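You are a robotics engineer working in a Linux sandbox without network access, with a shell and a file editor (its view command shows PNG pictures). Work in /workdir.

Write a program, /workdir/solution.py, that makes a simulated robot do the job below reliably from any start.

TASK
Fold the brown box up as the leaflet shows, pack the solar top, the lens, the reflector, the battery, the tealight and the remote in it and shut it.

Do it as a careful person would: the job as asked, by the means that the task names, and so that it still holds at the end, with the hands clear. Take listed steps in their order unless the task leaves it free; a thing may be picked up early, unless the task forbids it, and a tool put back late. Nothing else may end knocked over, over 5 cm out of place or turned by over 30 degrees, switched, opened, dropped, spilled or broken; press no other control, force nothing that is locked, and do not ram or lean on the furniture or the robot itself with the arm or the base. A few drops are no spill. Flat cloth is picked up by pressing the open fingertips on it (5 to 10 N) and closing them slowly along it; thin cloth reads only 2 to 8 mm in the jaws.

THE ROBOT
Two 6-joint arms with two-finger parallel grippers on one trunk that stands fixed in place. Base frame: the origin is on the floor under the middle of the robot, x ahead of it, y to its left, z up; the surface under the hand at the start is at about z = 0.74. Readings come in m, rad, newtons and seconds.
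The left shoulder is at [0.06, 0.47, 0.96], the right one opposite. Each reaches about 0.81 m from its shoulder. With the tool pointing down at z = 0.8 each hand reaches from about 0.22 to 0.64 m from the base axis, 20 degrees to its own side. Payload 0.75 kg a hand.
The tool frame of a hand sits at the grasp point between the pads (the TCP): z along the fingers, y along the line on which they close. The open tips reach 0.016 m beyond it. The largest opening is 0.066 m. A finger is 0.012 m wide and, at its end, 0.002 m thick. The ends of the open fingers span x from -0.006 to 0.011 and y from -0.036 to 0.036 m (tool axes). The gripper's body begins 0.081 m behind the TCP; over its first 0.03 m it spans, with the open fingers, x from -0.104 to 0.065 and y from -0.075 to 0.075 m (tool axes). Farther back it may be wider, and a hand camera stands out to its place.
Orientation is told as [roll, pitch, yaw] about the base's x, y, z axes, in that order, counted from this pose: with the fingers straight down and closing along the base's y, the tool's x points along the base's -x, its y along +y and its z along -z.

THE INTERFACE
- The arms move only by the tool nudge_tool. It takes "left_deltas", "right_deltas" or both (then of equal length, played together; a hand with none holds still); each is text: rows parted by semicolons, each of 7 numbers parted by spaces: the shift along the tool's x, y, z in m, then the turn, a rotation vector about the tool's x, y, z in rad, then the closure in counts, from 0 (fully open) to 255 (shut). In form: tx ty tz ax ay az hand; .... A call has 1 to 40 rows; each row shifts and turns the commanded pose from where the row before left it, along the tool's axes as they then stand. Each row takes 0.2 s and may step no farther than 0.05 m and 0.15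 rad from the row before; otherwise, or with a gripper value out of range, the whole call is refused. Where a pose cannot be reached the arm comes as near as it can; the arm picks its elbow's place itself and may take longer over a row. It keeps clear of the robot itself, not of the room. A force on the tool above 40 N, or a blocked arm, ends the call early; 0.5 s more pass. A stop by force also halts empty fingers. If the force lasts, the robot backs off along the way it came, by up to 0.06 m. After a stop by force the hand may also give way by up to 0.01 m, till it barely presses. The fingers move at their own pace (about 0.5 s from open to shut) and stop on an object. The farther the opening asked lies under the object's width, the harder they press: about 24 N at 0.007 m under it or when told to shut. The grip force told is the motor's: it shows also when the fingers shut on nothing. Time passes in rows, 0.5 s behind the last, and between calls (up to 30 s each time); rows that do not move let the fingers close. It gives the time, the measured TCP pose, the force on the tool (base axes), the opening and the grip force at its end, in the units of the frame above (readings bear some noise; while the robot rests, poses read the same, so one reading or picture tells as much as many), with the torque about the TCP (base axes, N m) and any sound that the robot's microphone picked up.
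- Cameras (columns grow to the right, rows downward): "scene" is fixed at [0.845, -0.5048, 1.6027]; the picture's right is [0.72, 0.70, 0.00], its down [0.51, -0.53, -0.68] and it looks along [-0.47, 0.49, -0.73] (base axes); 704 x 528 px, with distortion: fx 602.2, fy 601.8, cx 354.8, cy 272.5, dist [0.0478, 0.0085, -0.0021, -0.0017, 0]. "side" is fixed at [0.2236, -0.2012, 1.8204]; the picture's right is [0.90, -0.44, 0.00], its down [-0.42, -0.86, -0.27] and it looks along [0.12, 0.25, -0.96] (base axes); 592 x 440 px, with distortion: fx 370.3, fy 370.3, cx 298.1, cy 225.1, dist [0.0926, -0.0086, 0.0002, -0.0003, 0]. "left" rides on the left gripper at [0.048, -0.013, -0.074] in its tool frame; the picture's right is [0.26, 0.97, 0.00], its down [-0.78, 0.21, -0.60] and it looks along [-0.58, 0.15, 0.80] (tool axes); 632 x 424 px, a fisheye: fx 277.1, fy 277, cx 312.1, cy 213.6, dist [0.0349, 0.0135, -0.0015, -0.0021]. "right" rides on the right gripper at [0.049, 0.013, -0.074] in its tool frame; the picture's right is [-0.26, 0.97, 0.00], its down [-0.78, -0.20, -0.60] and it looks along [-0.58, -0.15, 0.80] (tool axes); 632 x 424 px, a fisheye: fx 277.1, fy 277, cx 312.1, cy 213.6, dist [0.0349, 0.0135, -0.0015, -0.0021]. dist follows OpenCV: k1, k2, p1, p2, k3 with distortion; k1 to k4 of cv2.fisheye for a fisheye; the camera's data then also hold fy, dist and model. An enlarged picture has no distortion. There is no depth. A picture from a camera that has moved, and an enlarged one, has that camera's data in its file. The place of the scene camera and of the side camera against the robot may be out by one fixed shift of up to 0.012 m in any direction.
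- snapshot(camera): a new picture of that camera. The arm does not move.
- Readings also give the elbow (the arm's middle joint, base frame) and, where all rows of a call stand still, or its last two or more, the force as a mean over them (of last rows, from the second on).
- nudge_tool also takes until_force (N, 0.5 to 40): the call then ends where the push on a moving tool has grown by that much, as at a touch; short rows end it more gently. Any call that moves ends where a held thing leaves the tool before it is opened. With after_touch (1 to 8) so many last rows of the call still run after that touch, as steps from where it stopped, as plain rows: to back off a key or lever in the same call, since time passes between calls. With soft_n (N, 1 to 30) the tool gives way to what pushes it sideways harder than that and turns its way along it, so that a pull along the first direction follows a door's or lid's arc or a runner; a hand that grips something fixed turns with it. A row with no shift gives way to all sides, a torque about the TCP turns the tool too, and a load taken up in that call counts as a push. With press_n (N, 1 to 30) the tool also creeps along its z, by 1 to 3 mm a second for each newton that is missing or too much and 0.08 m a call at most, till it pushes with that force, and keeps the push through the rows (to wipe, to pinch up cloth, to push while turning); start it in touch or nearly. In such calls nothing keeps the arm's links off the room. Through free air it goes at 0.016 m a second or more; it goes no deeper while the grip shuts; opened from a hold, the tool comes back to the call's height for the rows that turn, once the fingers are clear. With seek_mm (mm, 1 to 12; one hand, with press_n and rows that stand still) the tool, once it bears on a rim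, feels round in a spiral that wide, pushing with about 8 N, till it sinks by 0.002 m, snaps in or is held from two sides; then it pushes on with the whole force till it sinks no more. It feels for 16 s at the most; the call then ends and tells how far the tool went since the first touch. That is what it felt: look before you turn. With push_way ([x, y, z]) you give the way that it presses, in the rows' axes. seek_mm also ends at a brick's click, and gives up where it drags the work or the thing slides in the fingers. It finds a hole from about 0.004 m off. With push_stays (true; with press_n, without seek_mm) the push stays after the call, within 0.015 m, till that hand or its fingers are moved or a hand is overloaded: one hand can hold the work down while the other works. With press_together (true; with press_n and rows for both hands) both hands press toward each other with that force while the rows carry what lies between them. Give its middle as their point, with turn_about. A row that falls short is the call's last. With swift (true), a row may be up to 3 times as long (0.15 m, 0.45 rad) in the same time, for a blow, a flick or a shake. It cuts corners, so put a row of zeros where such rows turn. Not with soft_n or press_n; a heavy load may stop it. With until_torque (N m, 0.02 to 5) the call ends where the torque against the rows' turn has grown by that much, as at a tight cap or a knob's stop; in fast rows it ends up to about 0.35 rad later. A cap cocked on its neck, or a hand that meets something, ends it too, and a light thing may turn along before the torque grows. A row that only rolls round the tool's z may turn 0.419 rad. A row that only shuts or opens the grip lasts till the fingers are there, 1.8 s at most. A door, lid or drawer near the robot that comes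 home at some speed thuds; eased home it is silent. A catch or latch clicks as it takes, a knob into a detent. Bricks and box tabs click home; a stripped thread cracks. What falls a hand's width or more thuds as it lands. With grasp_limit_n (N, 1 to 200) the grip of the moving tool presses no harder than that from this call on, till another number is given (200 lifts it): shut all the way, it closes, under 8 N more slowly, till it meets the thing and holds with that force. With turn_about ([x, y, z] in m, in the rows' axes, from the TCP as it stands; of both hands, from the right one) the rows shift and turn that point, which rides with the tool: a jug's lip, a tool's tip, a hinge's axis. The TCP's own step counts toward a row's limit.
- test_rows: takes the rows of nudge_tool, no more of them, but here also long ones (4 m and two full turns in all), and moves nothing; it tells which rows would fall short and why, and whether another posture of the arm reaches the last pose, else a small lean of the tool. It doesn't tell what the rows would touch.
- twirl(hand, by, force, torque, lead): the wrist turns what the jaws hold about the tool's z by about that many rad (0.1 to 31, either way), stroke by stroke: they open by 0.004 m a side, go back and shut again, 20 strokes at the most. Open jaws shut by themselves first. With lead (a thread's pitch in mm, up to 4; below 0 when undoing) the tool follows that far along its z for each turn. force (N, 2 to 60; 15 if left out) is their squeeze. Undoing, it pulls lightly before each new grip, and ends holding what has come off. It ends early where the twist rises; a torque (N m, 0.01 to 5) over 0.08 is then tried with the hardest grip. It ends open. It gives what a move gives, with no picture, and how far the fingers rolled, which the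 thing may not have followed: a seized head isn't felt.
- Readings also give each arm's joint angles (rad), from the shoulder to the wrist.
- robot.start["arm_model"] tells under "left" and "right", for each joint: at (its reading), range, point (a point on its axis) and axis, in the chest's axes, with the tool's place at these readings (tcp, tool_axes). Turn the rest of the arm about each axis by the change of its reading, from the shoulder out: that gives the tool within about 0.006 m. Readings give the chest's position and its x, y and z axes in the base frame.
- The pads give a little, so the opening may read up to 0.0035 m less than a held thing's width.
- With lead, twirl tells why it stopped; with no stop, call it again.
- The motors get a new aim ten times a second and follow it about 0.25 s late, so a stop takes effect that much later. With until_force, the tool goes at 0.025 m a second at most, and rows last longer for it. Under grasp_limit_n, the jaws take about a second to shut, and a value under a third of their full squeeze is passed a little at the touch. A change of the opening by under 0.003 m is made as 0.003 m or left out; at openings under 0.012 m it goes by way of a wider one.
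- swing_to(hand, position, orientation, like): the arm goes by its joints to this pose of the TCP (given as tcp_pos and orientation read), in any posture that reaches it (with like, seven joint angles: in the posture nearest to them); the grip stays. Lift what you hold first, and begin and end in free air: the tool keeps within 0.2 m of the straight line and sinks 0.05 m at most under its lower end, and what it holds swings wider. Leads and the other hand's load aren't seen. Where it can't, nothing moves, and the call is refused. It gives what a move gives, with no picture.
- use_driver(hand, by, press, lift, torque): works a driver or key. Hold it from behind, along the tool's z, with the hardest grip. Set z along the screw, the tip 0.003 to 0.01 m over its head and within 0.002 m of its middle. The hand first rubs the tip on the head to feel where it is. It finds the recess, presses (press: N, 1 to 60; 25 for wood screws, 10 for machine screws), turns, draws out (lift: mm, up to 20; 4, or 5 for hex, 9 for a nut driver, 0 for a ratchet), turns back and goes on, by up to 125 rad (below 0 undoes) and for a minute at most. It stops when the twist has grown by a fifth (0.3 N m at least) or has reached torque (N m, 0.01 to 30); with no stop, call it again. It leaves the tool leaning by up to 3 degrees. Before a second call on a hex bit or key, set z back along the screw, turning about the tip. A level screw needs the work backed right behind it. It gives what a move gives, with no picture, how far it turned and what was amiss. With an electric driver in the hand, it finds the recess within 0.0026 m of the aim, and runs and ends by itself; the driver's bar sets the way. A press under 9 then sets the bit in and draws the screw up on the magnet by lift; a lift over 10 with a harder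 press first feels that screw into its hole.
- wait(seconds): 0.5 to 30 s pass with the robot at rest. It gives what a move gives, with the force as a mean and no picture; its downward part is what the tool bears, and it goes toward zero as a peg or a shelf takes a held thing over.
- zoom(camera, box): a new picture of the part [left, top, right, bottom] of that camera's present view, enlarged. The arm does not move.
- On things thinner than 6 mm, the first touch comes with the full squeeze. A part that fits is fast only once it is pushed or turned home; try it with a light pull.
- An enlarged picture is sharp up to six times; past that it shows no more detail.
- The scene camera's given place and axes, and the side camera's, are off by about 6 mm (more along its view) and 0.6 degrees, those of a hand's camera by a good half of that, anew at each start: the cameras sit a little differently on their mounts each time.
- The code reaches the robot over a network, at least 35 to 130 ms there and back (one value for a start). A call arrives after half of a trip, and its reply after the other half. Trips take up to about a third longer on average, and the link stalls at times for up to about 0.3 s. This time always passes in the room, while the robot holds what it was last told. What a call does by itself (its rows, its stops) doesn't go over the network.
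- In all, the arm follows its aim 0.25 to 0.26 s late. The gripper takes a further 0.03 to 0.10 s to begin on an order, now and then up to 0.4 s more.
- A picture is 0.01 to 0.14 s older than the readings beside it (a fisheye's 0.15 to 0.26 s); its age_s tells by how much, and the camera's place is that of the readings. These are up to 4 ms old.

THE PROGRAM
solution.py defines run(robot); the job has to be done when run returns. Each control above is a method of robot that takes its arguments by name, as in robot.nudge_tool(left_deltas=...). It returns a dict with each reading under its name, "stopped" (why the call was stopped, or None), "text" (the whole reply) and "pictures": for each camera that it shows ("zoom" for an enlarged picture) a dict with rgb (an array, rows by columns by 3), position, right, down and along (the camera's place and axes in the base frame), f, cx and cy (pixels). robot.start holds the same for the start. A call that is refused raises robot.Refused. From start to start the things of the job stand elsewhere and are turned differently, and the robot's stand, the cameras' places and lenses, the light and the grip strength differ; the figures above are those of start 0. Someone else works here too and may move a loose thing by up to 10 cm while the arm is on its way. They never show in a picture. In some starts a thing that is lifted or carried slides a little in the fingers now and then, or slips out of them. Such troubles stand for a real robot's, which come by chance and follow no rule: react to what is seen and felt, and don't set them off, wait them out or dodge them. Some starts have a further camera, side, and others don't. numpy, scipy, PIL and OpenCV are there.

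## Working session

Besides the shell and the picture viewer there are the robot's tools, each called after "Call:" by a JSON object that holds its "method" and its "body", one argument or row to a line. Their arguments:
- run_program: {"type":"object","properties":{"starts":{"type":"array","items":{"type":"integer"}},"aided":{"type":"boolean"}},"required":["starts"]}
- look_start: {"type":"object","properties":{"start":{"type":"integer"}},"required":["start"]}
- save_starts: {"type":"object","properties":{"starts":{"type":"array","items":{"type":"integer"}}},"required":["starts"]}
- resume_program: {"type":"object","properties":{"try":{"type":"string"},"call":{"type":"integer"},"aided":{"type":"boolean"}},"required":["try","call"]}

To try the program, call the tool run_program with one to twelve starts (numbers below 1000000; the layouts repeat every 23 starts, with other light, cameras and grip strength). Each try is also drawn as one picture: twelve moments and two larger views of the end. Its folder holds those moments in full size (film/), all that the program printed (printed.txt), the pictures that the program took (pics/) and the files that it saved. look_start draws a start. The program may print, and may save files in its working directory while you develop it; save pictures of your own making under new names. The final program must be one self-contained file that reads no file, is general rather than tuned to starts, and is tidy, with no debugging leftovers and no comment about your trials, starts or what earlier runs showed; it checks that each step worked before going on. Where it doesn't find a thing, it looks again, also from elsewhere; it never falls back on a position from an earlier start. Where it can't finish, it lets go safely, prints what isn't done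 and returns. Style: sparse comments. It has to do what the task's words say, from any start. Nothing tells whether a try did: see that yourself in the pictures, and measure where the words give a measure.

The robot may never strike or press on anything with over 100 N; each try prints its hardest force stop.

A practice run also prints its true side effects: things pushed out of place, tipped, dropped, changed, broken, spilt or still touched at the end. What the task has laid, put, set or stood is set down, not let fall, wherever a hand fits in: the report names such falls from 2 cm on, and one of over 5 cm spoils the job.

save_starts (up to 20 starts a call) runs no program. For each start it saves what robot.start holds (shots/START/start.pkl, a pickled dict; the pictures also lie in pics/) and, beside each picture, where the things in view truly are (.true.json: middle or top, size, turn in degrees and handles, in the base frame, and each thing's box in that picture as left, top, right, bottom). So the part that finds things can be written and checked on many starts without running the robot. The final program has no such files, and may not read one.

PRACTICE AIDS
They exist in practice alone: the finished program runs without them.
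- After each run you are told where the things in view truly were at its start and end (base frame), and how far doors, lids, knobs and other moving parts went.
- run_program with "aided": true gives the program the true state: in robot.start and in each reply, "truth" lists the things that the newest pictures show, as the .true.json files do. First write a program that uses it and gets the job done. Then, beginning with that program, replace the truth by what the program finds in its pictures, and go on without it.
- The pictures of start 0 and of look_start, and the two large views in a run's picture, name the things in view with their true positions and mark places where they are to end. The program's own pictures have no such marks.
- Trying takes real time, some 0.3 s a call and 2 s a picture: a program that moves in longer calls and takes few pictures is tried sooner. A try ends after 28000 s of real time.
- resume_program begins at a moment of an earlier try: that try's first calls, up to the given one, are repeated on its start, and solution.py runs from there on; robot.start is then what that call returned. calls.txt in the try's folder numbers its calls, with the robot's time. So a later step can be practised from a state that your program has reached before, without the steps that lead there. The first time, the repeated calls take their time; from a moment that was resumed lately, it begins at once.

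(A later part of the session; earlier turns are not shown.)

```bash
cd /workdir && cat dev/a_fold.py
```

```text
def corner(side=0, gap=0.):
    """The fingertip's corner that is lowest when the hand leans towards its camera."""
    return np.array([.011, side * gap / 2, .016])


def hinge(x, y, heading):
    """A crease's frame on the flat blank: x runs out along the flap, z up."""
    return pose(rot(Z, heading), (x, y, CARD / 2))


def stance(arm, H, lean, tilt=0):
    """Tool axes that close along H's x, point back along it by tilt and lean to the shoulder; and which finger is outermost."""
    side = np.sign((arm.shoulder - H[:3, 3]) @ H[:3, 1])
    return H[:3, :3] @ rot(Y, tilt) @ rot(X, -side * lean) @ rot(Z, -side * 90) @ DOWN, side


class Hold:
    """One hand that pins the card to the table."""

    def __init__(self, rig, arm, B, spot, lean=35, force=20, hover=.005):
        self.rig, self.arm, self.force, self.hover = rig, arm, force, hover
        self.T = tool_at(stance(arm, B, lean)[0], apply(B, [*spot, CARD]), corner())
        rig.travel({arm: (shift(0, 0, .09) @ self.T, .012)})
        rig.move({arm: [shift(0, 0, hover) @ self.T]}, step=.02)
        rig.settle([arm], .002)

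    def against(self, push):
        return self.arm.pushing(self.T, -.45 * push * [1, 1, 0] - self.force * Z, corner())

    def press(self):
        self.rig.move({self.arm: [self.against(0 * Z)]}, step=.005)
        return self

    def release(self, height=.09):
        self.rig.move({self.arm: [shift(0, 0, self.hover) @ self.T]}, step=.008)
        self.rig.move({self.arm: [shift(0, 0, height) @ self.T]})


class Fold:
    """One hand that pushes a flap over, from where its rim stands a little off the table."""

    def __init__(self, rig, arm, H, reach, start, lean=35, tilt=8):
        self.rig, self.arm, self.H, self.reach, self.start = rig, arm, H, reach, start
        self.R, self.side = stance(arm, H, lean, tilt)
        self.slope, self.depth, self.floor = 83 - tilt, .008 if tilt < 20 else .01, 0

    def touch(self):
        outside = self.tool(self.start, .008 * X)
        self.rig.travel({self.arm: (shift(0, 0, .09) @ outside, self.gap(self.start))})
        self.rig.move({self.arm: [outside]}, step=.015)
        self.rig.settle([self.arm], .0015)
        self.rig.move({self.arm: [self.tool(self.start)]}, step=.004)
        return self

    def gap(self, angle):
        return np.interp(angle, [30, 60, 110, 150], [OPEN, .025, .025, .014])

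    def point(self, angle):
        return corner(self.side, self.gap(angle))

    def place(self, angle):
        edge, face = self.reach * polar(angle) - CARD / 2 * polar(angle + 90), polar(max(angle, self.slope))
        return edge - face * min(self.depth, (edge[2] - self.floor) / face[2])

    def tool(self, angle, off=0 * X):
        return tool_at(self.R, apply(self.H, self.place(angle) + off), self.point(angle))

    def push(self, hold, top, dwell=4):
        rig, arm, bias, angle = self.rig, self.arm, 0 * X, self.start
        for goal in [*np.arange(angle + 2, top - 3, 10), top, top, top]:
            ways = {arm: [], hold.arm: []}
            for angle in (angle + goal) / 2, goal:
                way = polar(max(angle + 90, self.slope + 85))
                force = self.H[:3, :3] @ way * (min(2.5 + .135 * angle, 7) if self.slope > 60 else 7) / (way @ polar(angle + 90))
                ways[arm].append((arm.pushing(self.tool(angle, bias), force, self.point(angle)), self.gap(angle)))
                ways[hold.arm].append(hold.against(force))
            if not rig.move(ways, step=.005):
                break
            if goal == top:
                rig.call('wait', seconds=dwell)
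            miss = apply(inv(self.H) @ arm.now, self.point(angle)) - self.place(angle)
            bias = bias - .6 * miss
            note(rig, f' a {angle} e {1000*miss@polar(angle):.1f} {1000*miss@polar(angle+90):.1f} b {1000*bias@polar(angle):.1f} {1000*bias@polar(angle+90):.1f}', 'side|wing|flap')
        back = [self.tool(a) for a in np.arange(angle, .5 * top, -10)] + [self.tool(.5 * top, .008 * X)]
        rig.move({arm: back + [shift(0, 0, .05) @ back[-1]], hold.arm: [hold.against(0 * Z)]}, step=.008)


def drag(rig, B, G):
    """Presses both hands on the flat blank and slides it towards G."""
    spots = {rig.left: (0, .13), rig.right: (.02, -.2)}

    def tool(arm, share, z=CARD):
        place = apply(B @ from_vector(share * to_vector(inv(B) @ G)), [*spots[arm], z])
        return tool_at(stance(arm, shift(B[:3, 3]), 25)[0], place, corner())

    force = {arm: 4 * unit((tool(arm, 1) - tool(arm, 0))[:3, 3]) - 12 * Z for arm in spots}
    rig.travel({arm: (tool(arm, 0, .07), .02) for arm in spots})
    rig.move({arm: [tool(arm, 0, .008)] for arm in spots}, step=.015)
    rig.settle(rig.arms, .002)
    rig.move({arm: [arm.pushing(tool(arm, 0), -12 * Z, corner())] for arm in spots}, step=.005)
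    rig.move({arm: [arm.pushing(tool(arm, t), force[arm], corner()) for t in (.1, .5, 1, 1)] for arm in spots}, step=.008)
    rig.move({arm: [shift(0, 0, .004) @ arm.now, shift(0, 0, .07) @ arm.now] for arm in spots}, step=.01)


def crease_side(rig, B, sx, flat, top=40):
    """Pins one side and lifts the blank by its other edge, which leaves the pinned side a little raised."""
    holder, arm = rig.arms[::-sx]
    H, reach = B @ hinge(sx * .1015, -.015, 90 + 90 * sx), .253
    hold = Hold(rig, holder, B, (sx * .122, -.015), 32).press()
    R, side = stance(arm, H, 32, 12 if flat else 8)
    point, squeeze = corner(side, OPEN), 11 if flat else 6

    def push(*steps, step=.003):
        forces = [H[:3, :3] @ force for _, force in steps]
        rig.move({arm: [arm.pushing(tool_at(R, apply(H, place), point), force, point) for (place, _), force in zip(steps, forces)],
                  holder: [hold.against(force) for force in forces]}, step=step)
        return apply(inv(H) @ arm.now, point)

    def lifted(angle, share=1):
        return first + reach * (polar(angle) - X), share * ((.5 + .04 * angle) * polar(angle + 90) - squeeze * polar(angle))

    rig.travel({arm: (tool_at(R, apply(H, [reach + .008, 0, .07]), point), OPEN)})
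    rig.move({arm: [tool_at(R, apply(H, [reach + .007, 0, .005]), point)]}, step=.01)
    rig.settle([arm], .002)
    floor = push(([reach + .005, 0, -CARD / 2], -(5 if flat else 1) * Z))[2]
    first = push(([reach - .002, 0, floor], [-4, 0, -5] if flat else [-2, 0, 0]))
    first = push((first, [-squeeze, 0, -3 * flat]))
    note(rig, f' in {1000*first}', 'side')
    for angle in range(10, top + 1, 10):
        miss = push(lifted(angle - 8), lifted(angle - 5), lifted(angle), step=.006) - lifted(angle)[0]
        note(rig, f' a {angle} e {1000*miss@polar(angle):.1f} {1000*miss@polar(angle+90):.1f}', 'side')
        if miss @ polar(angle) < -.012:
            break
    rig.call('wait', seconds=5)
    low = max(.5 * (angle - 15), 3)
    push(*[lifted(a, .6) for a in np.linspace(angle, low, 5)], (lifted(low)[0] + .015 * X, 0 * X), step=.01)
    rig.move({arm: [shift(0, 0, .04) @ arm.goal]})
    hold.release()


def fold_side(rig, B, sx, start, top):
    holder, arm = rig.arms[::sx]
    hold = Hold(rig, holder, B, (-sx * .065, -.01), 33).press()
    Fold(rig, arm, B @ hinge(sx * .1015, -.005, 90 - 90 * sx), .05, start).touch().push(hold, top)
    hold.release()


def fold_ears(rig, B, sy, ears, top):
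    holder, arm = rig.arms[::-sy]
    hold = Hold(rig, holder, B, (0, -sy * .08), 30, 15).press()
    for sx, angle in ears.items():
        fold_ear(rig, arm, B, sx, sy, top, max(angle, 0) - 25)
    hold.release()


def crease_front(rig, B, top=42):
    """Pins the front wall and tips the tray about its crease, which leaves the wall a little raised."""
    arm, hold = rig.right, Hold(rig, rig.left, B, (0, .14)).press()
    T = pinch(rig, arm, tool_at(stance(arm, B, 25)[0], apply(B, [-.1015, -.055, .028])))

    def tipped(angle):
        tip = apply(B @ turn(X, -angle, [0, .1065, CARD / 2]) @ inv(B) @ T, fingertip())
        return tool_at(rot(B[:3, 0], -.65 * angle) @ T[:3, :3], tip)

    rig.move({arm: [arm.pushing(tipped(a), 2 * Z) for a in np.linspace(0, top, 8)]}, step=.012)
    rig.call('wait', seconds=6)
    note(rig, f'tipped gap {1000*arm.opening:.1f}', 'wall|side')
    rig.move({arm: [tipped(a) for a in np.linspace(top, 10, 6)]}, step=.012)
    let_go(rig, arm, tipped(12))
    hold.release()


def finger_hull(R, side, gap, depth):
    """Corners of the part of a finger that lies less than depth above its tip, from the tip."""
    tip = (np.array([[x, side * (gap / 2 + y), .016] for x in (.001, .011) for y in (0, .002)]) - corner(side, gap)) @ R.T
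    root = (np.array([[x, side * (gap / 2 + y), -.049] for x in (-.027, .029) for y in (.008, .027)]) - corner(side, gap)) @ R.T
    return np.vstack([tip, tip + (root - tip) * ((depth - tip[:, 2:]) / (root - tip)[:, 2:])])


def fold_ear(rig, arm, B, sx, sy, top=158, start=-25):
    """Swings an ear of an upright side inwards, pushing low on it so that the side stays up."""
    pivot = np.array([sx * .1015, sy * .103, 0])
    R, side = stance(arm, B @ hinge(*pivot[:2], 90 - 90 * sx), 25)
    point = corner(side, OPEN)

    def push(angle):
        return np.array([-sx * np.cos(np.radians(angle)), -sy * np.sin(np.radians(angle)), 0])

    def place(angle, clear=0):
        along = np.array([-sx * np.sin(np.radians(angle)), sy * np.cos(np.radians(angle)), 0])
        height = np.interp(angle, [60, 120], [.012, .028])
        hull = finger_hull(B[:3, :3].T @ R, side, OPEN, .048 - height)
        reaches = hull @ push(angle)
        touch = np.average(hull, 0, np.exp(reaches / .002))
        return pivot + (.043 - touch @ along) * along - (reaches.max() + CARD / 2 + clear) * push(angle) + height * Z

    def tool(angle, clear=0, off=0 * X):
        return tool_at(R, apply(B, place(angle, clear) + off), point)

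    rig.travel({arm: (shift(0, 0, .07) @ tool(start, .008), OPEN)})
    rig.move({arm: [tool(start, .008)]}, step=.015)
    rig.settle([arm], .002)
    bias, angle = 0 * X, start
    for goal in [*np.arange(20, top - 5, 30), top, top, top]:
        angles = np.linspace(angle, goal, 4)[1:]
        rig.move({arm: [arm.pushing(tool(a, 0, bias), B[:3, :3] @ push(a) * np.clip(a / 20, 0, 2), point) for a in angles]}, step=.006)
        angle = goal
        if goal == top:
            rig.call('wait', seconds=3)
        miss = apply(inv(B) @ arm.now, point) - place(angle)
        bias = bias - .6 * miss
        note(rig, f' a {angle} e {1000*miss}', ('N' if sx<0 else 'F')+'('+('f' if sy>0 else 'b')+'ear|side)')
        if np.linalg.norm(miss) > .01:
            break
    back = [tool(a) for a in np.arange(angle, 80, -10)] + [tool(80, .004)]
    rig.move({arm: back + [shift(0, 0, .06) @ back[-1]]}, step=.01)


def roll_front(rig, B):
    """Raises the front wall and rolls the inner wall down over the ears with one finger, while the other comes to back the wall."""
    arm, H = rig.left, B @ hinge(-.01, .1065, 90)
    hold = Hold(rig, rig.right, B, (.055, -.005), 38).press()
    stages = np.array([(8, 0, 0), (40, 11, 9), (90, 11, 9), (90, 13, 12), (90, 100, 13), (90, 90, 90)])

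    def place(angle):
        wall, top, _ = (np.interp(angle, stages.sum(1), column) for column in stages.T)
        edge = .051 * polar(wall) + .007 * polar(wall + top) + .049 * polar(angle) - CARD / 2 * polar(angle + 90)
        face = polar(max(angle, 84))
        return edge - face * (min(.012, edge[2] / face[2]) if angle < 90 else np.interp(angle, [215, 240], [.012, .005]))

    def grip(angle):
        tilt = np.interp(angle, [140, 160, 180, 200, 230], [32, 25, 12, 0, -7])
        R, outer = stance(arm, H, np.interp(angle, [40, 160], [0, 25]), tilt)
        backing = (np.interp(angle, [160, 190, 230], [.014, .002, -.001]) - place(max(angle, 160))[0]) / np.cos(np.radians(tilt))
        gap = backing * np.interp(angle, [70, 130], [0, 1])
        return R, corner(-outer, gap + np.interp(angle, [150, 200], [.004, 0])), gap

    def tool(angle, off=0 * X):
        R, point, _ = grip(angle)
        return tool_at(R, apply(H, place(angle) + off), point)

    rig.travel({arm: (shift(0, 0, .09) @ tool(8, .01 * X), 0)})
    rig.move({arm: [tool(8, .01 * X)]}, step=.015)
    rig.settle([arm], .0015)
    rig.move({arm: [tool(8)]}, step=.004)
    bias, angle = 0 * X, 8
    for goal in range(15, 241, 15):
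        ways = {arm: [], hold.arm: []}
        for angle in np.linspace(angle, goal, 4)[1:]:
            way = polar(max(angle + 90, 155))
            force = way * np.interp(angle, [8, 50, 110, 115, 200, 210], [1.5, 3.5, 3.5, 7, 8, 9]) / (way @ polar(angle + 90))
            force = H[:3, :3] @ np.minimum(force, [0, 0, np.inf])
            ways[arm].append((arm.pushing(tool(angle, bias), force, grip(angle)[1]), grip(angle)[2]))
            ways[hold.arm].append(hold.against(force))
        if not rig.move(ways, step=.006):
            break
        miss = apply(inv(H) @ arm.now, grip(angle)[1]) - place(angle)
        bias = bias - .6 * miss
        note(rig, f' a {angle:.0f} e {1000*miss[[0,2]]} b {1000*bias[[0,2]]} gap {1000*grip(angle)[2]:.0f} {1000*arm.opening:.0f}', 'wall|lid|inner')
    lock_front(rig, H, hold)
    hold.release()


def lock_front(rig, H, hold):
    """Squeezes the foot of the inner wall past its dead centre and lets the tabs find their slots."""
    arm = rig.left
    R, outer = stance(arm, H, 25, -5)

    def go(x, z, gap, closure, down):
        point = corner(-outer, gap)
        T = arm.pushing(tool_at(R, apply(H, [x, 0, z]), point), -down * Z, point)
        rig.move({arm: [(T, closure), T], hold.arm: [hold.against(0 * Z)]}, step=.004)
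        note(rig, f' lock {1000*apply(inv(H)@arm.now,corner(-outer,arm.opening))[[0,2]]} gap {1000*arm.opening:.1f}', 'fwall|top|inner')

    go(-.031, .0015, .033, .033, 8)
    go(-.0135, .005, .016, 0, 0)
    rig.call('wait', seconds=3)
    for closure, down in (0, 8), (0, 16), (.005, 8), (.008, 8), (.011, 8), (.014, 8):
        go(-.0095, .005, .009, closure, down)
    let_go(rig, arm, arm.now)


def seat_front(rig, B):
    arm = rig.left
    T = tool_at(stance(arm, B @ hinge(0, .1, 180), -5, 28)[0], apply(B, [0, .0995, .053]))
    rig.travel({arm: (shift(0, 0, .05) @ T, 0)})
    rig.move({arm: [shift(0, 0, .006) @ T]}, step=.015)
    rig.settle([arm], .0015)
    rig.move({arm: [arm.pushing(T, -15 * Z)] * 2}, step=.004)
    rig.move({arm: [shift(0, 0, .005) @ T, shift(0, 0, .06) @ T]}, step=.01)


def pinch(rig, arm, T):
    rig.travel({arm: (shift(0, 0, .07) @ T, .03)})
    rig.move({arm: [T]}, step=.015)
    rig.settle([arm], .002)
    rig.move({arm: [(T, 0), T, T]})
    return T


def let_go(rig, arm, T):
    rig.move({arm: [(T, .03), T, shift(0, 0, .07) @ T]})


def take_front(rig, B):
    lean = np.interp(B[1, 3], [-.05, .1], [20, -3])
    return pinch(rig, rig.left, tool_at(stance(rig.left, B @ hinge(0, .103, 90), lean)[0], apply(B, [.002, .103, .018])))


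def carry(rig, B, G):
    """Takes the tray by its front wall and slides it to G."""
    T = G @ inv(B) @ take_front(rig, B)
    rig.move({rig.left: [T]}, step=.008)
    rig.settle([rig.left], .002)
    let_go(rig, rig.left, T)


def slip_under(rig, B, T, run_up=.025, gap=OPEN):
    """Tilts the tray so that the lid leaves the table while the right hand's lower finger slides under it to T. The left hand keeps its grip."""
    left, right = rig.arms
    outside = shift(-run_up * B[:3, 1]) @ T
    rig.travel({right: (shift(0, 0, .09) @ outside, gap)})
    rig.move({right: [outside]}, step=.015)
    held = take_front(rig, B)
    rig.move({left: [B @ turn(X, -15, [0, .106, 0]) @ inv(B) @ held] * 2}, step=.005)
    note(rig, ' tilted', 'wall|lid|inner')
    rig.move({right: [T]}, step=.01)
    rig.settle([right], .0015)
    rig.move({left: [held] * 2}, step=.005)
    note(rig, ' lowered', 'wall|lid|inner')
    return held


def raise_wing(rig, B, sx, top=45):
    """Slips a finger under the end of a wing and bends it up while the other hand pins the lid."""
    arm = rig.right
    R, lower = stance(arm, B @ hinge(0, 0, -90), 15 * (sx > 0), 45)
    point = fingertip(lower, OPEN)

    def place(angle):
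        x, _, z = .033 * polar(angle)
        return np.array([sx * (.098 + x + .0086), -.331, z - .006])

    def tool(angle, off=0 * X):
        return tool_at(R, apply(B, place(angle) + off), point)

    let_go(rig, rig.left, slip_under(rig, B, tool(16)))
    hold = Hold(rig, rig.left, B, (sx * .03, -.265), 45, 20, .015)
    bias, angle = 0 * X, 16
    for goal in 16, 26, 36, top, top:
        ways = {arm: [], hold.arm: []}
        for angle in (angle + goal) / 2, goal:
            force = B[:3, :3] @ (9 * polar(angle + 90) * [sx, 0, 1] + 5 * Y)
            ways[arm].append(arm.pushing(tool(angle, bias), force, point))
            ways[hold.arm].append(hold.against(force))
        rig.move(ways, step=.004)
        if goal == top:
            rig.call('wait', seconds=2)
        miss = apply(inv(B) @ arm.now, point) - place(angle)
        bias = bias - .6 * miss
        note(rig, f' w {angle} e {1000*miss}', 'wall|lid|inner')
    rig.move({arm: [tool(20), tool(20, -.03 * Y), tool(20, .06 * Z - .04 * Y)], hold.arm: [hold.against(0 * Z)]}, step=.008)
    hold.release()


def fold_wing(rig, B, sx, start, top):
    hold = Hold(rig, rig.left, B, (sx * .03, -.265), 45).press()
    Fold(rig, rig.right, B @ hinge(sx * .098, -.315, 90 - 90 * sx), .041, start).touch().push(hold, top)
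    hold.release()


def fold_flap(rig, B, start, top):
    fold = Fold(rig, rig.right, B @ hinge(0, -.3605, -90), .0425, max(start, 12), 10, 40)
    if start > 25:
        fold.touch()
    else:
        let_go(rig, rig.left, slip_under(rig, B, fold.tool(fold.start)))
    hold = Hold(rig, rig.left, B, (0, -.28), 45, 20, .015)
    fold.push(hold, top, .5)
    hold.release()


def on_lid(angle, reach):
    """A place on the lid's outer face, in the back wall's hinge frame, when the lid points at that angle."""
    wall = np.interp(angle, [0, 23, 104], [0, 13, 90])
    return .0515 * polar(wall) + reach * polar(angle) - CARD / 2 * polar(angle + 90)


def under_lid(arm, H, angle, off=0 * X):
    return tool_at(stance(arm, H, 10, 45)[0], apply(H, on_lid(angle, .2025) - .03 * polar(max(angle, 68)) + off))


def raise_lid(rig, B):
    """Holds the tray and lifts the lid by its end till the back wall stands, then lets it come back to about where it rests."""
    arm, H = rig.right, B @ hinge(-.025, -.1065, -90)
    held = slip_under(rig, B, under_lid(arm, H, 11), .05, 0)
    rig.move({rig.left: [rig.left.pushing(B @ turn(X, 9, [0, .103, .018]) @ inv(B) @ held, -8 * Z)]}, step=.005)
    for angles in np.linspace(11, 60, 8), np.linspace(65, 115, 8):
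        rig.move({arm: [arm.pushing(under_lid(arm, H, a), H[:3, :3] @ polar(a + 90) * 1.5) for a in angles]}, step=.012)
        note(rig, f' lid {angles[-1]}', 'wall|lid|inner')
    rig.call('wait', seconds=6)
    rig.move({arm: [under_lid(arm, H, a) for a in np.linspace(115, 55, 7)]}, step=.02)
    let_go(rig, rig.left, held)


def span(arm, H, upper, lower, force=0 * X, lean=0):
    """The waypoint that has the fingertips at two places in H, pushing with that force."""
    across = np.subtract(lower, upper)
    R, side = stance(arm, H, lean, np.degrees(np.arctan2(-across[2], across[0])))
    gap = min(np.linalg.norm(across), OPEN)
    return arm.pushing(tool_at(R, apply(H, upper), fingertip(-side, gap)), H[:3, :3] @ force), gap


def upper_tip(arm, H):
    return apply(inv(H), max(arm.tip(-1), arm.tip(1), key=lambda tip: tip[2]))


def shut_lid(rig, B):
    """The right hand brings the lid over and backs the box, while the left hand stops it sliding and then tucks the flap in."""
    left, right = rig.arms
    H, F = B @ hinge(-.025, -.1065, -90), B @ hinge(-.025, 0, 90)

    def place(angle):
        return on_lid(angle, np.interp(angle, [85, 100, 108], [.175, .09, .05]))

    def closer(angle, off=0 * X, push=0):
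        force = polar(angle + 90) * np.interp(angle, [60, 85, 108, 115], [0, 1, 3.5, 7]) - push * X
        across = polar(np.interp(angle, [100, 120], [-45, -38])) * np.interp(angle, [108, 125], [1e-4, OPEN])
        if angle > 145:
            across = [.002, 0, .036] - place(angle)
        return span(right, H, place(angle) + off, place(angle) + across + off, force, 10)

    def backstop(y, z, push=0):
        return span(left, F, [y, 0, z], [y, 0, z] + 1e-4 * polar(-45), -push * X)

    def on_top(rise):
        return [-.1065, 0, .0515] + .181 * polar(rise) + CARD / 2 * polar(rise + 90)

    def on_flap(rise, fold):
        return [-.1065, 0, .0515] + .2025 * polar(rise) + .028 * polar(rise - fold) + CARD / 2 * polar(rise - fold + 90)

    rig.travel({left: backstop(.135, .11)})
    rig.move({left: [backstop(.12, .04), backstop(.111, .038)]}, step=.012)
    bias, angle = 0 * X, 65
    for goal in 85, 100, 110, 125, 135, 145, 153, 153:
        angles = np.linspace(angle, goal, 4)[1:]
        rig.move({right: [closer(a, bias) for a in angles],
                  left: [backstop(.11, .038, np.interp(a, [70, 115, 150], [0, 5, 0])) for a in angles]}, step=.008)
        angle = goal
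        miss = upper_tip(right, H) - place(angle)
        bias = bias - .6 * miss
        note(rig, f' a {angle} e {1000*miss[[0,2]]}', 'wall|lid|inner')
    wide = .064 * X
    rig.move({left: [backstop(.17, .045), backstop(.17, .19), span(left, F, on_top(38), on_top(38) + wide)]}, step=.02)
    rig.move({left: [span(left, F, on_top(rise), on_top(rise) + wide, -Z) for rise in (28, 20)]}, step=.008)
    lead = on_top(20) - upper_tip(left, F)
    note(rig, f' caught {1000*lead}', 'wall|lid|inner')
    for rise, fold in (19, 55), (19, 72), (18, 87), (17, 98), (16, 104), (16, 104), (13, 103), (10, 101):
        force = polar(rise - fold - 90) * np.interp(fold, [58, 104], [0, 8]) - 3 * Z
        rig.move({left: [span(left, F, on_top(rise) + lead, on_flap(rise, fold) + lead, force)], right: [closer(angle, bias, -force[0])]}, step=.005)
        slip, miss = upper_tip(left, F) - on_top(rise), upper_tip(right, H) - place(angle)
        lead, bias = lead - .6 * slip, bias - .6 * miss * X
        note(rig, f' t {rise} {fold} {1000*slip[[0,2]]} {1000*miss[[0,2]]} gap {1000*left.gap:.0f} {1000*left.opening:.0f}', 'wall|lid|inner')
    rig.move({left: [span(left, F, on_top(9) + lead, on_top(9) + lead + .056 * polar(-22), -3 * Z)], right: [closer(angle, bias)]}, step=.005)
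    note(rig, ' out', 'wall|lid|inner')
    pressed = span(left, F, on_top(0) + lead, on_top(0) + lead + .06 * polar(-22), -3 * Z)
    rig.move({left: [pressed], right: [closer(angle, bias, 2)]}, step=.004)
    note(rig, ' pressed', 'wall|lid|inner')
    rig.call('wait', seconds=5)
    rig.move({right: [closer(angle, .015 * X), closer(angle, .05 * X + .08 * Z)]}, step=.008)
    note(rig, ' off', 'wall|lid|inner')
    rig.move({left: [span(left, F, on_top(3), on_top(3) + .06 * polar(-22))]}, step=.004)
    note(rig, ' eased', 'wall|lid|inner')
    rig.move({left: [shift(0, .1, .15) @ left.goal]})
    note(rig, ' free', 'wall|lid|inner')
```

```bash
cd /workdir && cat dev/a_pack.py dev/a_vis.py dev/b_job.py dev/x_dev.py dev/x30.py
```

```text
ITEMS = {'solar top': ((.052, .052, .020), (.04, -.058)), 'lens': ((.051, .051, .022), (-.04, -.058)),
         'reflector': ((.044, .044, .025), (.04, -.002)), 'battery': ((.052, .034, .017), (-.04, .003)),
         'tealight': ((.038, .038, .026), (-.04, .058)), 'remote': ((.058, .034, .016), (.04, .056))}


def grasps(arm, name, P, Q):
    """Poses that take the item at P and set it down at Q (frames under the item, x along it), the plainest first."""
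    length, width, height = ITEMS[name][0]
    found = []
    for lean in 5, 15, 22, 30, 38:
        held = tool_at(rot(Y, lean) @ rot(Z, 180) @ DOWN, [0, 0, max(.4 * height, .004 + .005 * np.sin(np.radians(lean)))])
        for spin in range(0, 360, 180 if length > width else 15):
            take, put = P @ turn(Z, spin) @ held, Q @ held
            joints = [arm.solve(shift(0, 0, z) @ T) for T in (take, put) for z in (-.01, .07)]
            if all(q is not None and q[1] < 1.1 for q in joints):
                found.append((lean + 10 * np.abs(joints[0] - joints[2])[3:].max(), take, put))
    return [grasp[1:] for grasp in sorted(found, key=lambda grasp: grasp[0])]


def pack(rig, arm, name, P, B):
    (length, width, height), slot = ITEMS[name]
    take, put = grasps(arm, name, P, B @ pose(rot(Z, 90), (*slot, CARD)))[0]
    up = shift(0, 0, .075)
    rig.travel({arm: (take @ shift(0, 0, -.08), OPEN)})
    glance(rig, arm, name)  # note(
    rig.move({arm: [(take @ shift(0, 0, -.03), min(OPEN, width + .02))]}, step=.02)
    rig.settle([arm], .002)
    rig.move({arm: [take]}, step=.01)
    rig.settle([arm], .002)
    glance(rig, arm, name)  # note(
    rig.move({arm: [(take, 0), take, take]})
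    rig.move({arm: [up @ take, up @ put]}, step=.02)
    rig.move({arm: [shift(0, 0, .03) @ put]}, step=.015)
    rig.settle([arm], .002)
    glance(rig, arm, name)  # note(
    rig.move({arm: [put, arm.pushing(put, -2 * Z)]}, step=.008)
    held = arm.opening
    rig.move({arm: [(put, held + .01), put, put, up @ put]}, step=.015)
    t = rig.robot.truth[name]; print(name, 1000*held, 1000*apply(inv(truebox(rig)), t['centre']), t['tilt'])  # note(


class View:
    """A picture with its camera. T is the camera's pose: x right, y down, z along."""

    def __init__(self, picture, name, arm=None):
        self.name, self.arm, self.rgb = name, arm, picture['rgb']
        self.model, self.dist = picture.get('model'), picture.get('dist')
        self.focal = np.array([picture['f'], picture.get('fy', picture['f'])])
        self.centre = np.array([picture['cx'], picture['cy']])
        u, _, v = np.linalg.svd(np.array([picture['right'], picture['down'], picture['along']]).T)
        self.T = pose(u @ v, picture['position'])
        if arm:
            if arm.eye is None:
                arm.eye = arm.first_eye = inv(arm.reading) @ self.T
            self.q = arm.q
            self.T = arm.now @ arm.eye

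    def project(self, points, T=None):
        p = apply(inv(self.T if T is None else T), points)
        xy, z = p[..., :2], p[..., 2:]
        if self.model == 'fisheye':
            r = np.linalg.norm(xy, axis=-1, keepdims=True) + 1e-12
            a = np.arctan2(r, z)
            xy = xy / r * a * np.polyval([*self.dist[::-1], 1], a * a)
        else:
            xy = xy / np.maximum(z, 1e-3)
            if self.model:
                k1, k2, p1, p2, k3 = self.dist
                x, y = xy[..., 0], xy[..., 1]
                r = x * x + y * y
                g = 1 + r * (k1 + r * (k2 + r * k3))
                xy = np.stack([x * g + 2 * p1 * x * y + p2 * (r + 2 * x * x), y * g + p1 * (r + 2 * y * y) + 2 * p2 * x * y], -1)
        return xy * self.focal + self.centre

    def inside(self, uv, margin=4):
        return np.all((uv > margin) & (uv < np.array(self.rgb.shape[1::-1]) - 1 - margin), -1)


def sample(image, uv):
    return map_coordinates(image, [uv[..., 1], uv[..., 0]], order=1, mode='nearest')


HALF_OUTLINE = [(0, .2135), (.039, .2135), (.040, .2165), (.071, .2165), (.073, .2135), (.0945, .2135), (.098, .1615), (.1045, .161),
                (.140, .161), (.150, .141), (.150, .104), (.1515, .103), (.1515, -.103), (.150, -.104), (.150, -.141), (.140, -.161),
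                (.1045, -.161), (.098, -.164), (.106, -.1665), (.113, -.1715), (.122, -.182), (.131, -.195), (.139, -.210), (.139, -.337),
                (.098, -.353), (.097, -.3605), (.091, -.3605), (.080, -.403), (0, -.403)]
CARD = .003


def outline(step=.006):
    """Points on the flat blank's upper rim, and the outward direction at each."""
    corners = np.array(HALF_OUTLINE + [(-x, y) for x, y in HALF_OUTLINE[-2:0:-1]])
    points, normals = [], []
    for a, b in zip(corners, np.roll(corners, -1, 0)):
        length = np.linalg.norm(b - a)
        if length > .009:
            count = int(length / step)
            for t in (np.arange(count) + .5) / count:
                points.append([*(a + t * (b - a)), CARD])
                normals.append(unit([a[1] - b[1], b[0] - a[0], 0]))
    return np.array(points), np.array(normals)


def sight_blank(view, T, spans=(30, 25, 20, 12, 6, 3, 3)):
    """The camera's pose against the flat blank, from the guess T, with its information matrix and the count of rim points that fit."""
    rgb = view.rgb.astype(np.float32)
    brown, grey = cv2.GaussianBlur(rgb[..., 0] - rgb[..., 2], (0, 0), .7), rgb.mean(2)
    rim, outward = outline()
    for span in spans:
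        uv = view.project(rim, T)
        along = view.project(rim + 1e-4 * np.cross(Z, outward), T) - uv
        normal = along[:, ::-1] * [1, -1] / np.linalg.norm(along, axis=1)[:, None]
        normal *= np.sign((normal * (view.project(rim + 1e-4 * outward, T) - uv)).sum(1))[:, None]
        s = np.arange(-span - 4, span + 4.01, .5)
        line = uv[:, None] + s[None, :, None] * normal[:, None]
        b, g = sample(brown, line), sample(grey, line)
        drop = (b[:, 6:-10] - b[:, 10:-6]) * (g[:, 16:] > .6 * g[:, :-16])
        i, k = np.arange(len(uv)), np.clip(drop.argmax(1), 1, drop.shape[1] - 2)
        before, peak, after = drop[i, k - 1], drop[i, k], drop[i, k + 1]
        found = s[8 + k] + .5 * np.clip(.5 * (before - after) / np.minimum(before - 2 * peak + after, -1e-6), -1, 1)
        ok = (peak > 12) & view.inside(uv)
        target = (uv + found[:, None] * normal)[ok]

        def misses(T):
            return ((view.project(rim[ok], T) - target) * normal[ok]).sum(1)

        for _ in range(5):
            r = misses(T)
            J = np.array([(misses(T @ from_vector(e * 1e-5)) - r) / 1e-5 for e in np.eye(6)]).T
            weighted = J.T / (1 + (r / max(span / 6, .5)) ** 2)
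            T = T @ from_vector(-np.linalg.solve(weighted @ J + np.diag([10] * 3 + [.3] * 3) * span ** 2, weighted @ r))
    return T, weighted @ J, int((abs(r) < 1).sum())


def whitener(information):
    spread = inv(information + np.eye(6)) + np.diag([.0004 ** 2] * 3 + [.002 ** 2] * 3)
    return np.linalg.cholesky(inv(spread)).T


def calibrate(arm, sightings):
    """Fits the arm's joint offsets, mount and camera mount to (joints, camera pose, whitener) triples."""
    spread = np.r_[[.035] * 6, [.008] * 3, [.005] * 3, [.003] * 3, [.006] * 3]

    def misses(x):
        v = x * spread
        arm.offsets = v[:6]
        arm.mount = shift(arm.shoulder) @ from_vector(v[6:12]) @ shift(-arm.shoulder)
        arm.eye = arm.first_eye @ from_vector(v[12:])
        return np.concatenate([W @ to_vector(inv(T) @ arm.true(q) @ arm.eye) for q, T, W in sightings] + [x])

    fit = least_squares(misses, np.zeros(18), loss='soft_l1', f_scale=2)
    return misses(fit.x)


ENDS = {-1: 'near', 1: 'far'}


def viewpoint(arm, target, distance=.23, height=.2):
    """A pose from which the hand's camera looks over its fingertips at the target."""
    towards = unit((target - arm.shoulder) * [1, 1, 0])
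    return pose(facing(-Z, np.cross(Z, towards)), target - distance * towards + height * Z)


class Job:
    def __init__(self, robot):
        self.rig = Rig(robot)

    def place(self, x, y):
        return shift(x, y, self.B[2, 3])

    def survey(self):
        rig = self.rig
        rig.travel({arm: (viewpoint(arm, apply(self.B, [0, y, 0])), OPEN) for arm, y in zip(rig.arms, (.02, -.14))})
        views = [rig.look('left'), rig.look('right', 0)]
        aided_survey(self, views)

    def until(self, what, done, act, tries=3):
        for attempt in range(tries):
            if done():
                return
            tag(self, what, attempt)  # note(
            act()
            self.survey()
        if not done():
            raise Trouble(what)

    def at(self, G, distance, degrees):
        v = to_vector(inv(G) @ self.B)
        return np.linalg.norm(v[:2]) < distance and abs(np.degrees(v[5])) < degrees

    def fold_sides(self):
        rig, angles, G = self.rig, self.angles, self.place(.395, -.09)
        self.until('placing the blank', lambda: self.at(G, .008, 3), lambda: drag(rig, self.B, G), 6)
        for sx in ENDS:
            self.until(f'creasing the {ENDS[sx]} side', lambda: angles[f'{ENDS[sx]} side'] > 6,
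                       lambda: crease_side(rig, self.B, sx, angles[f'{ENDS[-sx]} side'] < 6))
        for sx in 1, -1:
            side = f'{ENDS[sx]} side'
            self.until(f'folding the {side} up', lambda: angles[side] > 80, lambda: fold_side(rig, self.B, sx, angles[side], 162))

    def fold_ears(self):
        for sy, end in (1, 'front'), (-1, 'back'):
            def left():
                ears = {sx: self.angles[f'{ENDS[sx]} {end} ear'] for sx in ENDS}
                return {sx: angle for sx, angle in ears.items() if angle < 70}
            self.until(f'folding the {end} ears in', lambda: not left(), lambda: fold_ears(self.rig, self.B, sy, left(), 158))

    def fold_front(self):
        rig, angles = self.rig, self.angles
        self.until('creasing the front wall', lambda: angles['front wall'] > 4, lambda: crease_front(rig, self.B))
        self.until('folding the front wall', lambda: angles['front wall'] > 80, lambda: roll_front(rig, self.B), 1)
        self.until('seating the tabs', lambda: rig.clicks >= 2 and angles['wall top'] > 82, lambda: seat_front(rig, self.B))

    def carry(self, x, y):
        G = self.place(x, y)
        self.until('moving the box', lambda: self.at(G, .012, 4), lambda: carry(self.rig, self.B, G))

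    def pack(self):
        self.carry(.39, .02)
        for name in ITEMS:
            tag(self, name, 0)  # note(
            self.rig.travel({self.rig.left: (viewpoint(self.rig.left, np.array([.46, .27, self.B[2, 3]]), .17), OPEN)})
            glance(self.rig, self.rig.left, 'items')  # note(
            pack(self.rig, self.rig.left, name, trueitem(self.rig, name), truebox(self.rig))
        self.survey()

    def fold_lid(self):
        rig, angles = self.rig, self.angles
        self.carry(.39, .17)
        for sx in 1, -1:
            wing = f'{ENDS[sx]} wing'
            self.until(f'creasing the {wing}', lambda: angles[wing] > 12, lambda: raise_wing(rig, self.B, sx))
            self.until(f'folding the {wing} in', lambda: angles[wing] > 92, lambda: fold_wing(rig, self.B, sx, angles[wing], 174))
        self.until('folding the flap in', lambda: angles['flap'] > 50, lambda: fold_flap(rig, self.B, angles['flap'], 106))

    def shut(self):
        def act():
            raise_lid(self.rig, self.B)
            shut_lid(self.rig, self.B)
        self.until('shutting the lid', lambda: self.angles['lid'] > 84, act, 1)


import pickle, os
np.set_printoptions(linewidth=200, suppress=True, precision=1)
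class Spy:
    def __init__(s, robot, n=0): s.r=robot; s.n=n; s.start=robot.start; s.Refused=robot.Refused; s.truth={}; s.note(robot.start)
    def note(s, r):
        for t in r.get('truth',[]) or []: s.truth[t['name']]=t
        s.fresh={t['name'] for t in r.get('truth',[]) or []}; s.last=r
    def __getattr__(s, k):
        def f(**kw):
            r=getattr(s.r,k)(**kw); s.n+=1; s.note(r); return r
        return f
def short(n): return n[10:].replace('right','N').replace('left','F').replace(' ','').replace('front','f').replace('back','b')
def ang(g): return ' '.join(f"{short(n)}={t['now']:.1f}" for n,t in g.robot.truth.items() if 'now' in t and abs(t['now'])>.5 and n in g.robot.fresh)
def truebox(g):
    t=g.robot.truth['brown box']; return pose(rot(Z,t['yaw']+180),[*t['centre'][:2],.74])
def tell(g,tag,*arms):
    B=inv(truebox(g)); t=g.robot.truth['brown box']; s=tag
    for a in arms:
        s+=f" {a.name[0]} tip {1000*apply(B,a.tip())} off {1000*(a.tip()-apply(a.goal,fingertip()))} F {np.round(g.robot.last[a.name+'_ft_force'])} gap {1000*a.opening:.0f}"
    print(s,'|',ang(g),'| box',t['centre'],t['yaw'],t['tilt'])
def save(g,name):
    r=g.robot; g.robot=None; pickle.dump((g,r.n),open(name+'.pkl','wb')); g.robot=r; print('saved',name,'call',r.n)
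class U(pickle.Unpickler):
    def find_class(s,m,n): return globals()[n] if n in globals() and isinstance(globals()[n],type) else super().find_class(m,n)
def load(robot,path):
    d,n=pickle.load(open('/workdir/runs/'+path+'.pkl','rb'))
    def mk(o):
        if isinstance(o,dict) and '__cls' in o:
            if id(o) not in seen:
                x=seen[id(o)]=object.__new__(globals()[o['__cls']]); x.__dict__.update({k:mk(v) for k,v in o.items() if k!='__cls'})
            return seen[id(o)]
        if isinstance(o,(list,tuple)): return type(o)(mk(v) for v in o)
        if isinstance(o,dict): return {k:mk(v) for k,v in o.items()}
        return o
    seen={}; g=mk(d); g.robot=Spy(robot,n); return g
def save(g,name):
    seen={}
    def un(o):
        if isinstance(o,Spy): return None
        if type(o).__name__ in globals() and isinstance(o,globals()[type(o).__name__]) and hasattr(o,'__dict__'):
            if id(o) not in seen:
                x=seen[id(o)]={'__cls':type(o).__name__}; x.update({k:un(v) for k,v in o.__dict__.items()})
            return seen[id(o)]
        if isinstance(o,(list,tuple)): return type(o)(un(v) for v in o)
        if isinstance(o,dict): return {k:un(v) for k,v in o.items()}
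        return o
    pickle.dump((un(g),g.robot.n),open(name+'.pkl','wb')); print('saved',name,'call',g.robot.n)
def aided_calibration(g):
    B=truebox(g)
    g.swing(g.right,pose(DOWN,[.3,-.45,1.0]))
    for arm,sg in ((g.left,1),(g.right,-1)):
        S=[]
        for yaw,lean,side,p in ((60,25,0,(.36,.1,.9)),(90,45,0,(.40,.02,.84)),(0,30,10,(.3,.05,.88)),(-30,20,-10,(.3,0,.92)),(120,35,20,(.5,.1,.87)),(160,30,10,(.5,.12,.92)),(90,10,-15,(.4,.12,.85)),(45,10,20,(.38,.08,.86))):
            R=rot(X,-sg*lean)@rot(Y,-side)@rot(Z,-sg*yaw)@DOWN
            T=pose(R,np.array(p)*[1,sg,1]+[0,-.1*(sg<0),0])
            if S: g.move({arm:[T]})
            else: g.swing(arm,T)
            v=g.look(arm.name); C,H,n=sight_blank(v,inv(B)@v.T)
            e=to_vector(inv(v.T)@B@C)
            if n>40: S.append((v.q,B@C,whitener(H))); r=calibrate(arm,S)
            print(arm.name,n,1000*e,round((r**2).sum()))
        g.move({arm:[pose(DOWN,[.3,sg*.4,1.0])]})
        print(1000*arm.offsets,1000*to_vector(inv(arm.first_eye)@arm.eye))
def state(g): b=g.robot.truth['brown box']; return f"{ang(g)} box {b['centre'][:2]} {b['yaw']}"+(f" tilt {b['tilt']}" if b['tilt'] else '')
ARMLOG=[]
_read=Arm.read
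def _logread(s,r):
    _read(s,r)
    if hasattr(s,'sent'): ARMLOG.append((s.name,s.sent,s.q,s.reading,r[s.name+'_ft_force'],r[s.name+'_ft_torque'],s.way))
Arm.read=_logread
def savelog(): pickle.dump(ARMLOG,open('armlog.pkl','wb'))
import re
def note(g,text,only=''):
    b=g.robot.truth['brown box']
    print(text,*[w for w in ang(g).split() if re.search(only,w) and abs(float(w.split('=')[1]))>1],b['centre'][:2],b['yaw'],*(['tilt',b['tilt']] if b['tilt'] else []))
_call=Rig.call
def _hear(g,c,**k):
    r=_call(g,c,**k)
    for l in r.get('text','').split('\n'):
        if re.search('sound|click|thud|heard',l,re.I): print('HEARD',l[:150])
    return r
Rig.call=_hear
def trueitem(g,n):
    t=g.robot.truth[n]; return pose(rot(Z,t['yaw']),[*t['centre'][:2],.74])
def where(g,*names):
    B=inv(truebox(g)); print(*[f"{n} {1000*apply(B,g.robot.truth['brown box '+n]['centre'])} {g.robot.truth['brown box '+n]['now']}" for n in names if 'brown box '+n in g.robot.fresh])

PARTS={'right':'near','left':'far','lid wing':'wing','lid flap':'flap'}
def partname(n):
    n=n[10:]
    for a,b in PARTS.items(): n=n.replace(a,b)
    return n
HINGES=[f'{e} {p}' for e in ('near','far') for p in ('side','front ear','back ear','wing')]+['front wall','wall top','inner wall','back wall','lid','flap']
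LOG=[]; TAG=['']; LOUD=[]
def record(g,views,what):
    LOG.append(dict(tag=TAG[0],what=what,n=g.robot.n,truth=dict(g.robot.truth),fresh=set(g.robot.fresh),
        views=[dict(name=v.name,png=cv2.imencode('.png',v.rgb)[1],T=v.T,q=v.q,tool=v.arm.now,gap=v.arm.opening,focal=v.focal,centre=v.centre,dist=v.dist,model=v.model) for v in views]))
def glance(g,arm,what): record(g,[g.look(arm.name)],what)
def aided_survey(job,views):
    g=job.rig; record(g,views,'survey'); job.B=truebox(g); old=dict(job.angles)
    for n,t in g.robot.truth.items():
        if 'now' in t and n.startswith('brown box'): job.angles[partname(n)]=t['now']
    b=g.robot.truth['brown box']
    print('  ->',*[f'{n}={a:.0f}' for n,a in job.angles.items() if abs(a-old[n])>2],b['centre'][:2],round((b['yaw']+360)%360-180),file=OUT)
import sys,io
OUT=io.StringIO()
def tag(job,what,attempt):
    TAG[0]=what; print('##',what,attempt,'call',job.rig.robot.n); print(what,attempt or '',end='',file=OUT); save(job,f'c{job.rig.robot.n}',job.rig)
def save(o,name,g=None):
    seen={}; g=g or o
    def un(o):
        if isinstance(o,Spy): return None
        if type(o).__name__ in globals() and isinstance(o,globals()[type(o).__name__]) and hasattr(o,'__dict__') and not isinstance(o,np.ndarray):
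            if id(o) not in seen:
                x=seen[id(o)]={'__cls':type(o).__name__}; x.update({k:un(v) for k,v in o.__dict__.items()})
            return seen[id(o)]
        if isinstance(o,(list,tuple)): return type(o)(un(v) for v in o)
        if isinstance(o,dict): return {k:un(v) for k,v in o.items()}
        return o
    pickle.dump((un(o),g.robot.n),open(name+'.pkl','wb'))
def loadjob(robot,path):
    job=load(robot,path); job.rig.robot=job.robot; del job.robot; return job
_note=Spy.note
def _jump(s,r):
    for t in r.get('truth',[]) or []:
        o=s.truth.get(t['name'])
        if o and t['name'] in getattr(s,'fresh',()) and (t['name'] in ITEMS or t['name']=='brown box'):
            d=np.linalg.norm(np.subtract(o['centre'],t['centre'])[:2]); near=min(np.linalg.norm(np.subtract(r.get(h+'_tcp_pos',[0,0,0]),t['centre'])) for h in ('left','right'))
            if d>.015 and not re.search('moving|placing',TAG[0]) and (near>.05): print('JUMP',t['name'],s.n,o['centre'],t['centre'],round(near,3),file=OUT)
    _note(s,r)
Spy.note=_jump
def finish(short=True):
    pickle.dump(LOG,open('log.pkl','wb')); open('out.txt','w').write(OUT.getvalue())
import builtins
VERBOSE=io.StringIO()
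def print(*a,file=None,**k):
    builtins.print(*a,file=VERBOSE,**k)
    if file is not None: builtins.print(*a,file=file,**k)
def guarded(f):
    import traceback
    try: f(); end='DONE'
    except Exception as e: print(traceback.format_exc()); end=f'FAILED {TAG[0]}: {e!r}'
    finish(); open('verbose.txt','w').write(VERBOSE.getvalue()); builtins.print(end)
def run(robot):
    def f():
        job=Job(Spy(robot)); g=job.rig; job.angles={n:0 for n in HINGES}
        look=Rig.look
        def logged(g,*a,**k):
            v=look(g,*a,**k); record(g,[v],'cal'); return v
        Rig.look=logged; aided_calibration(g); Rig.look=look
        job.B=truebox(g); job.survey()
        job.fold_sides(); job.fold_ears(); job.fold_front(); job.pack(); job.fold_lid(); job.shut()
    guarded(f)
```

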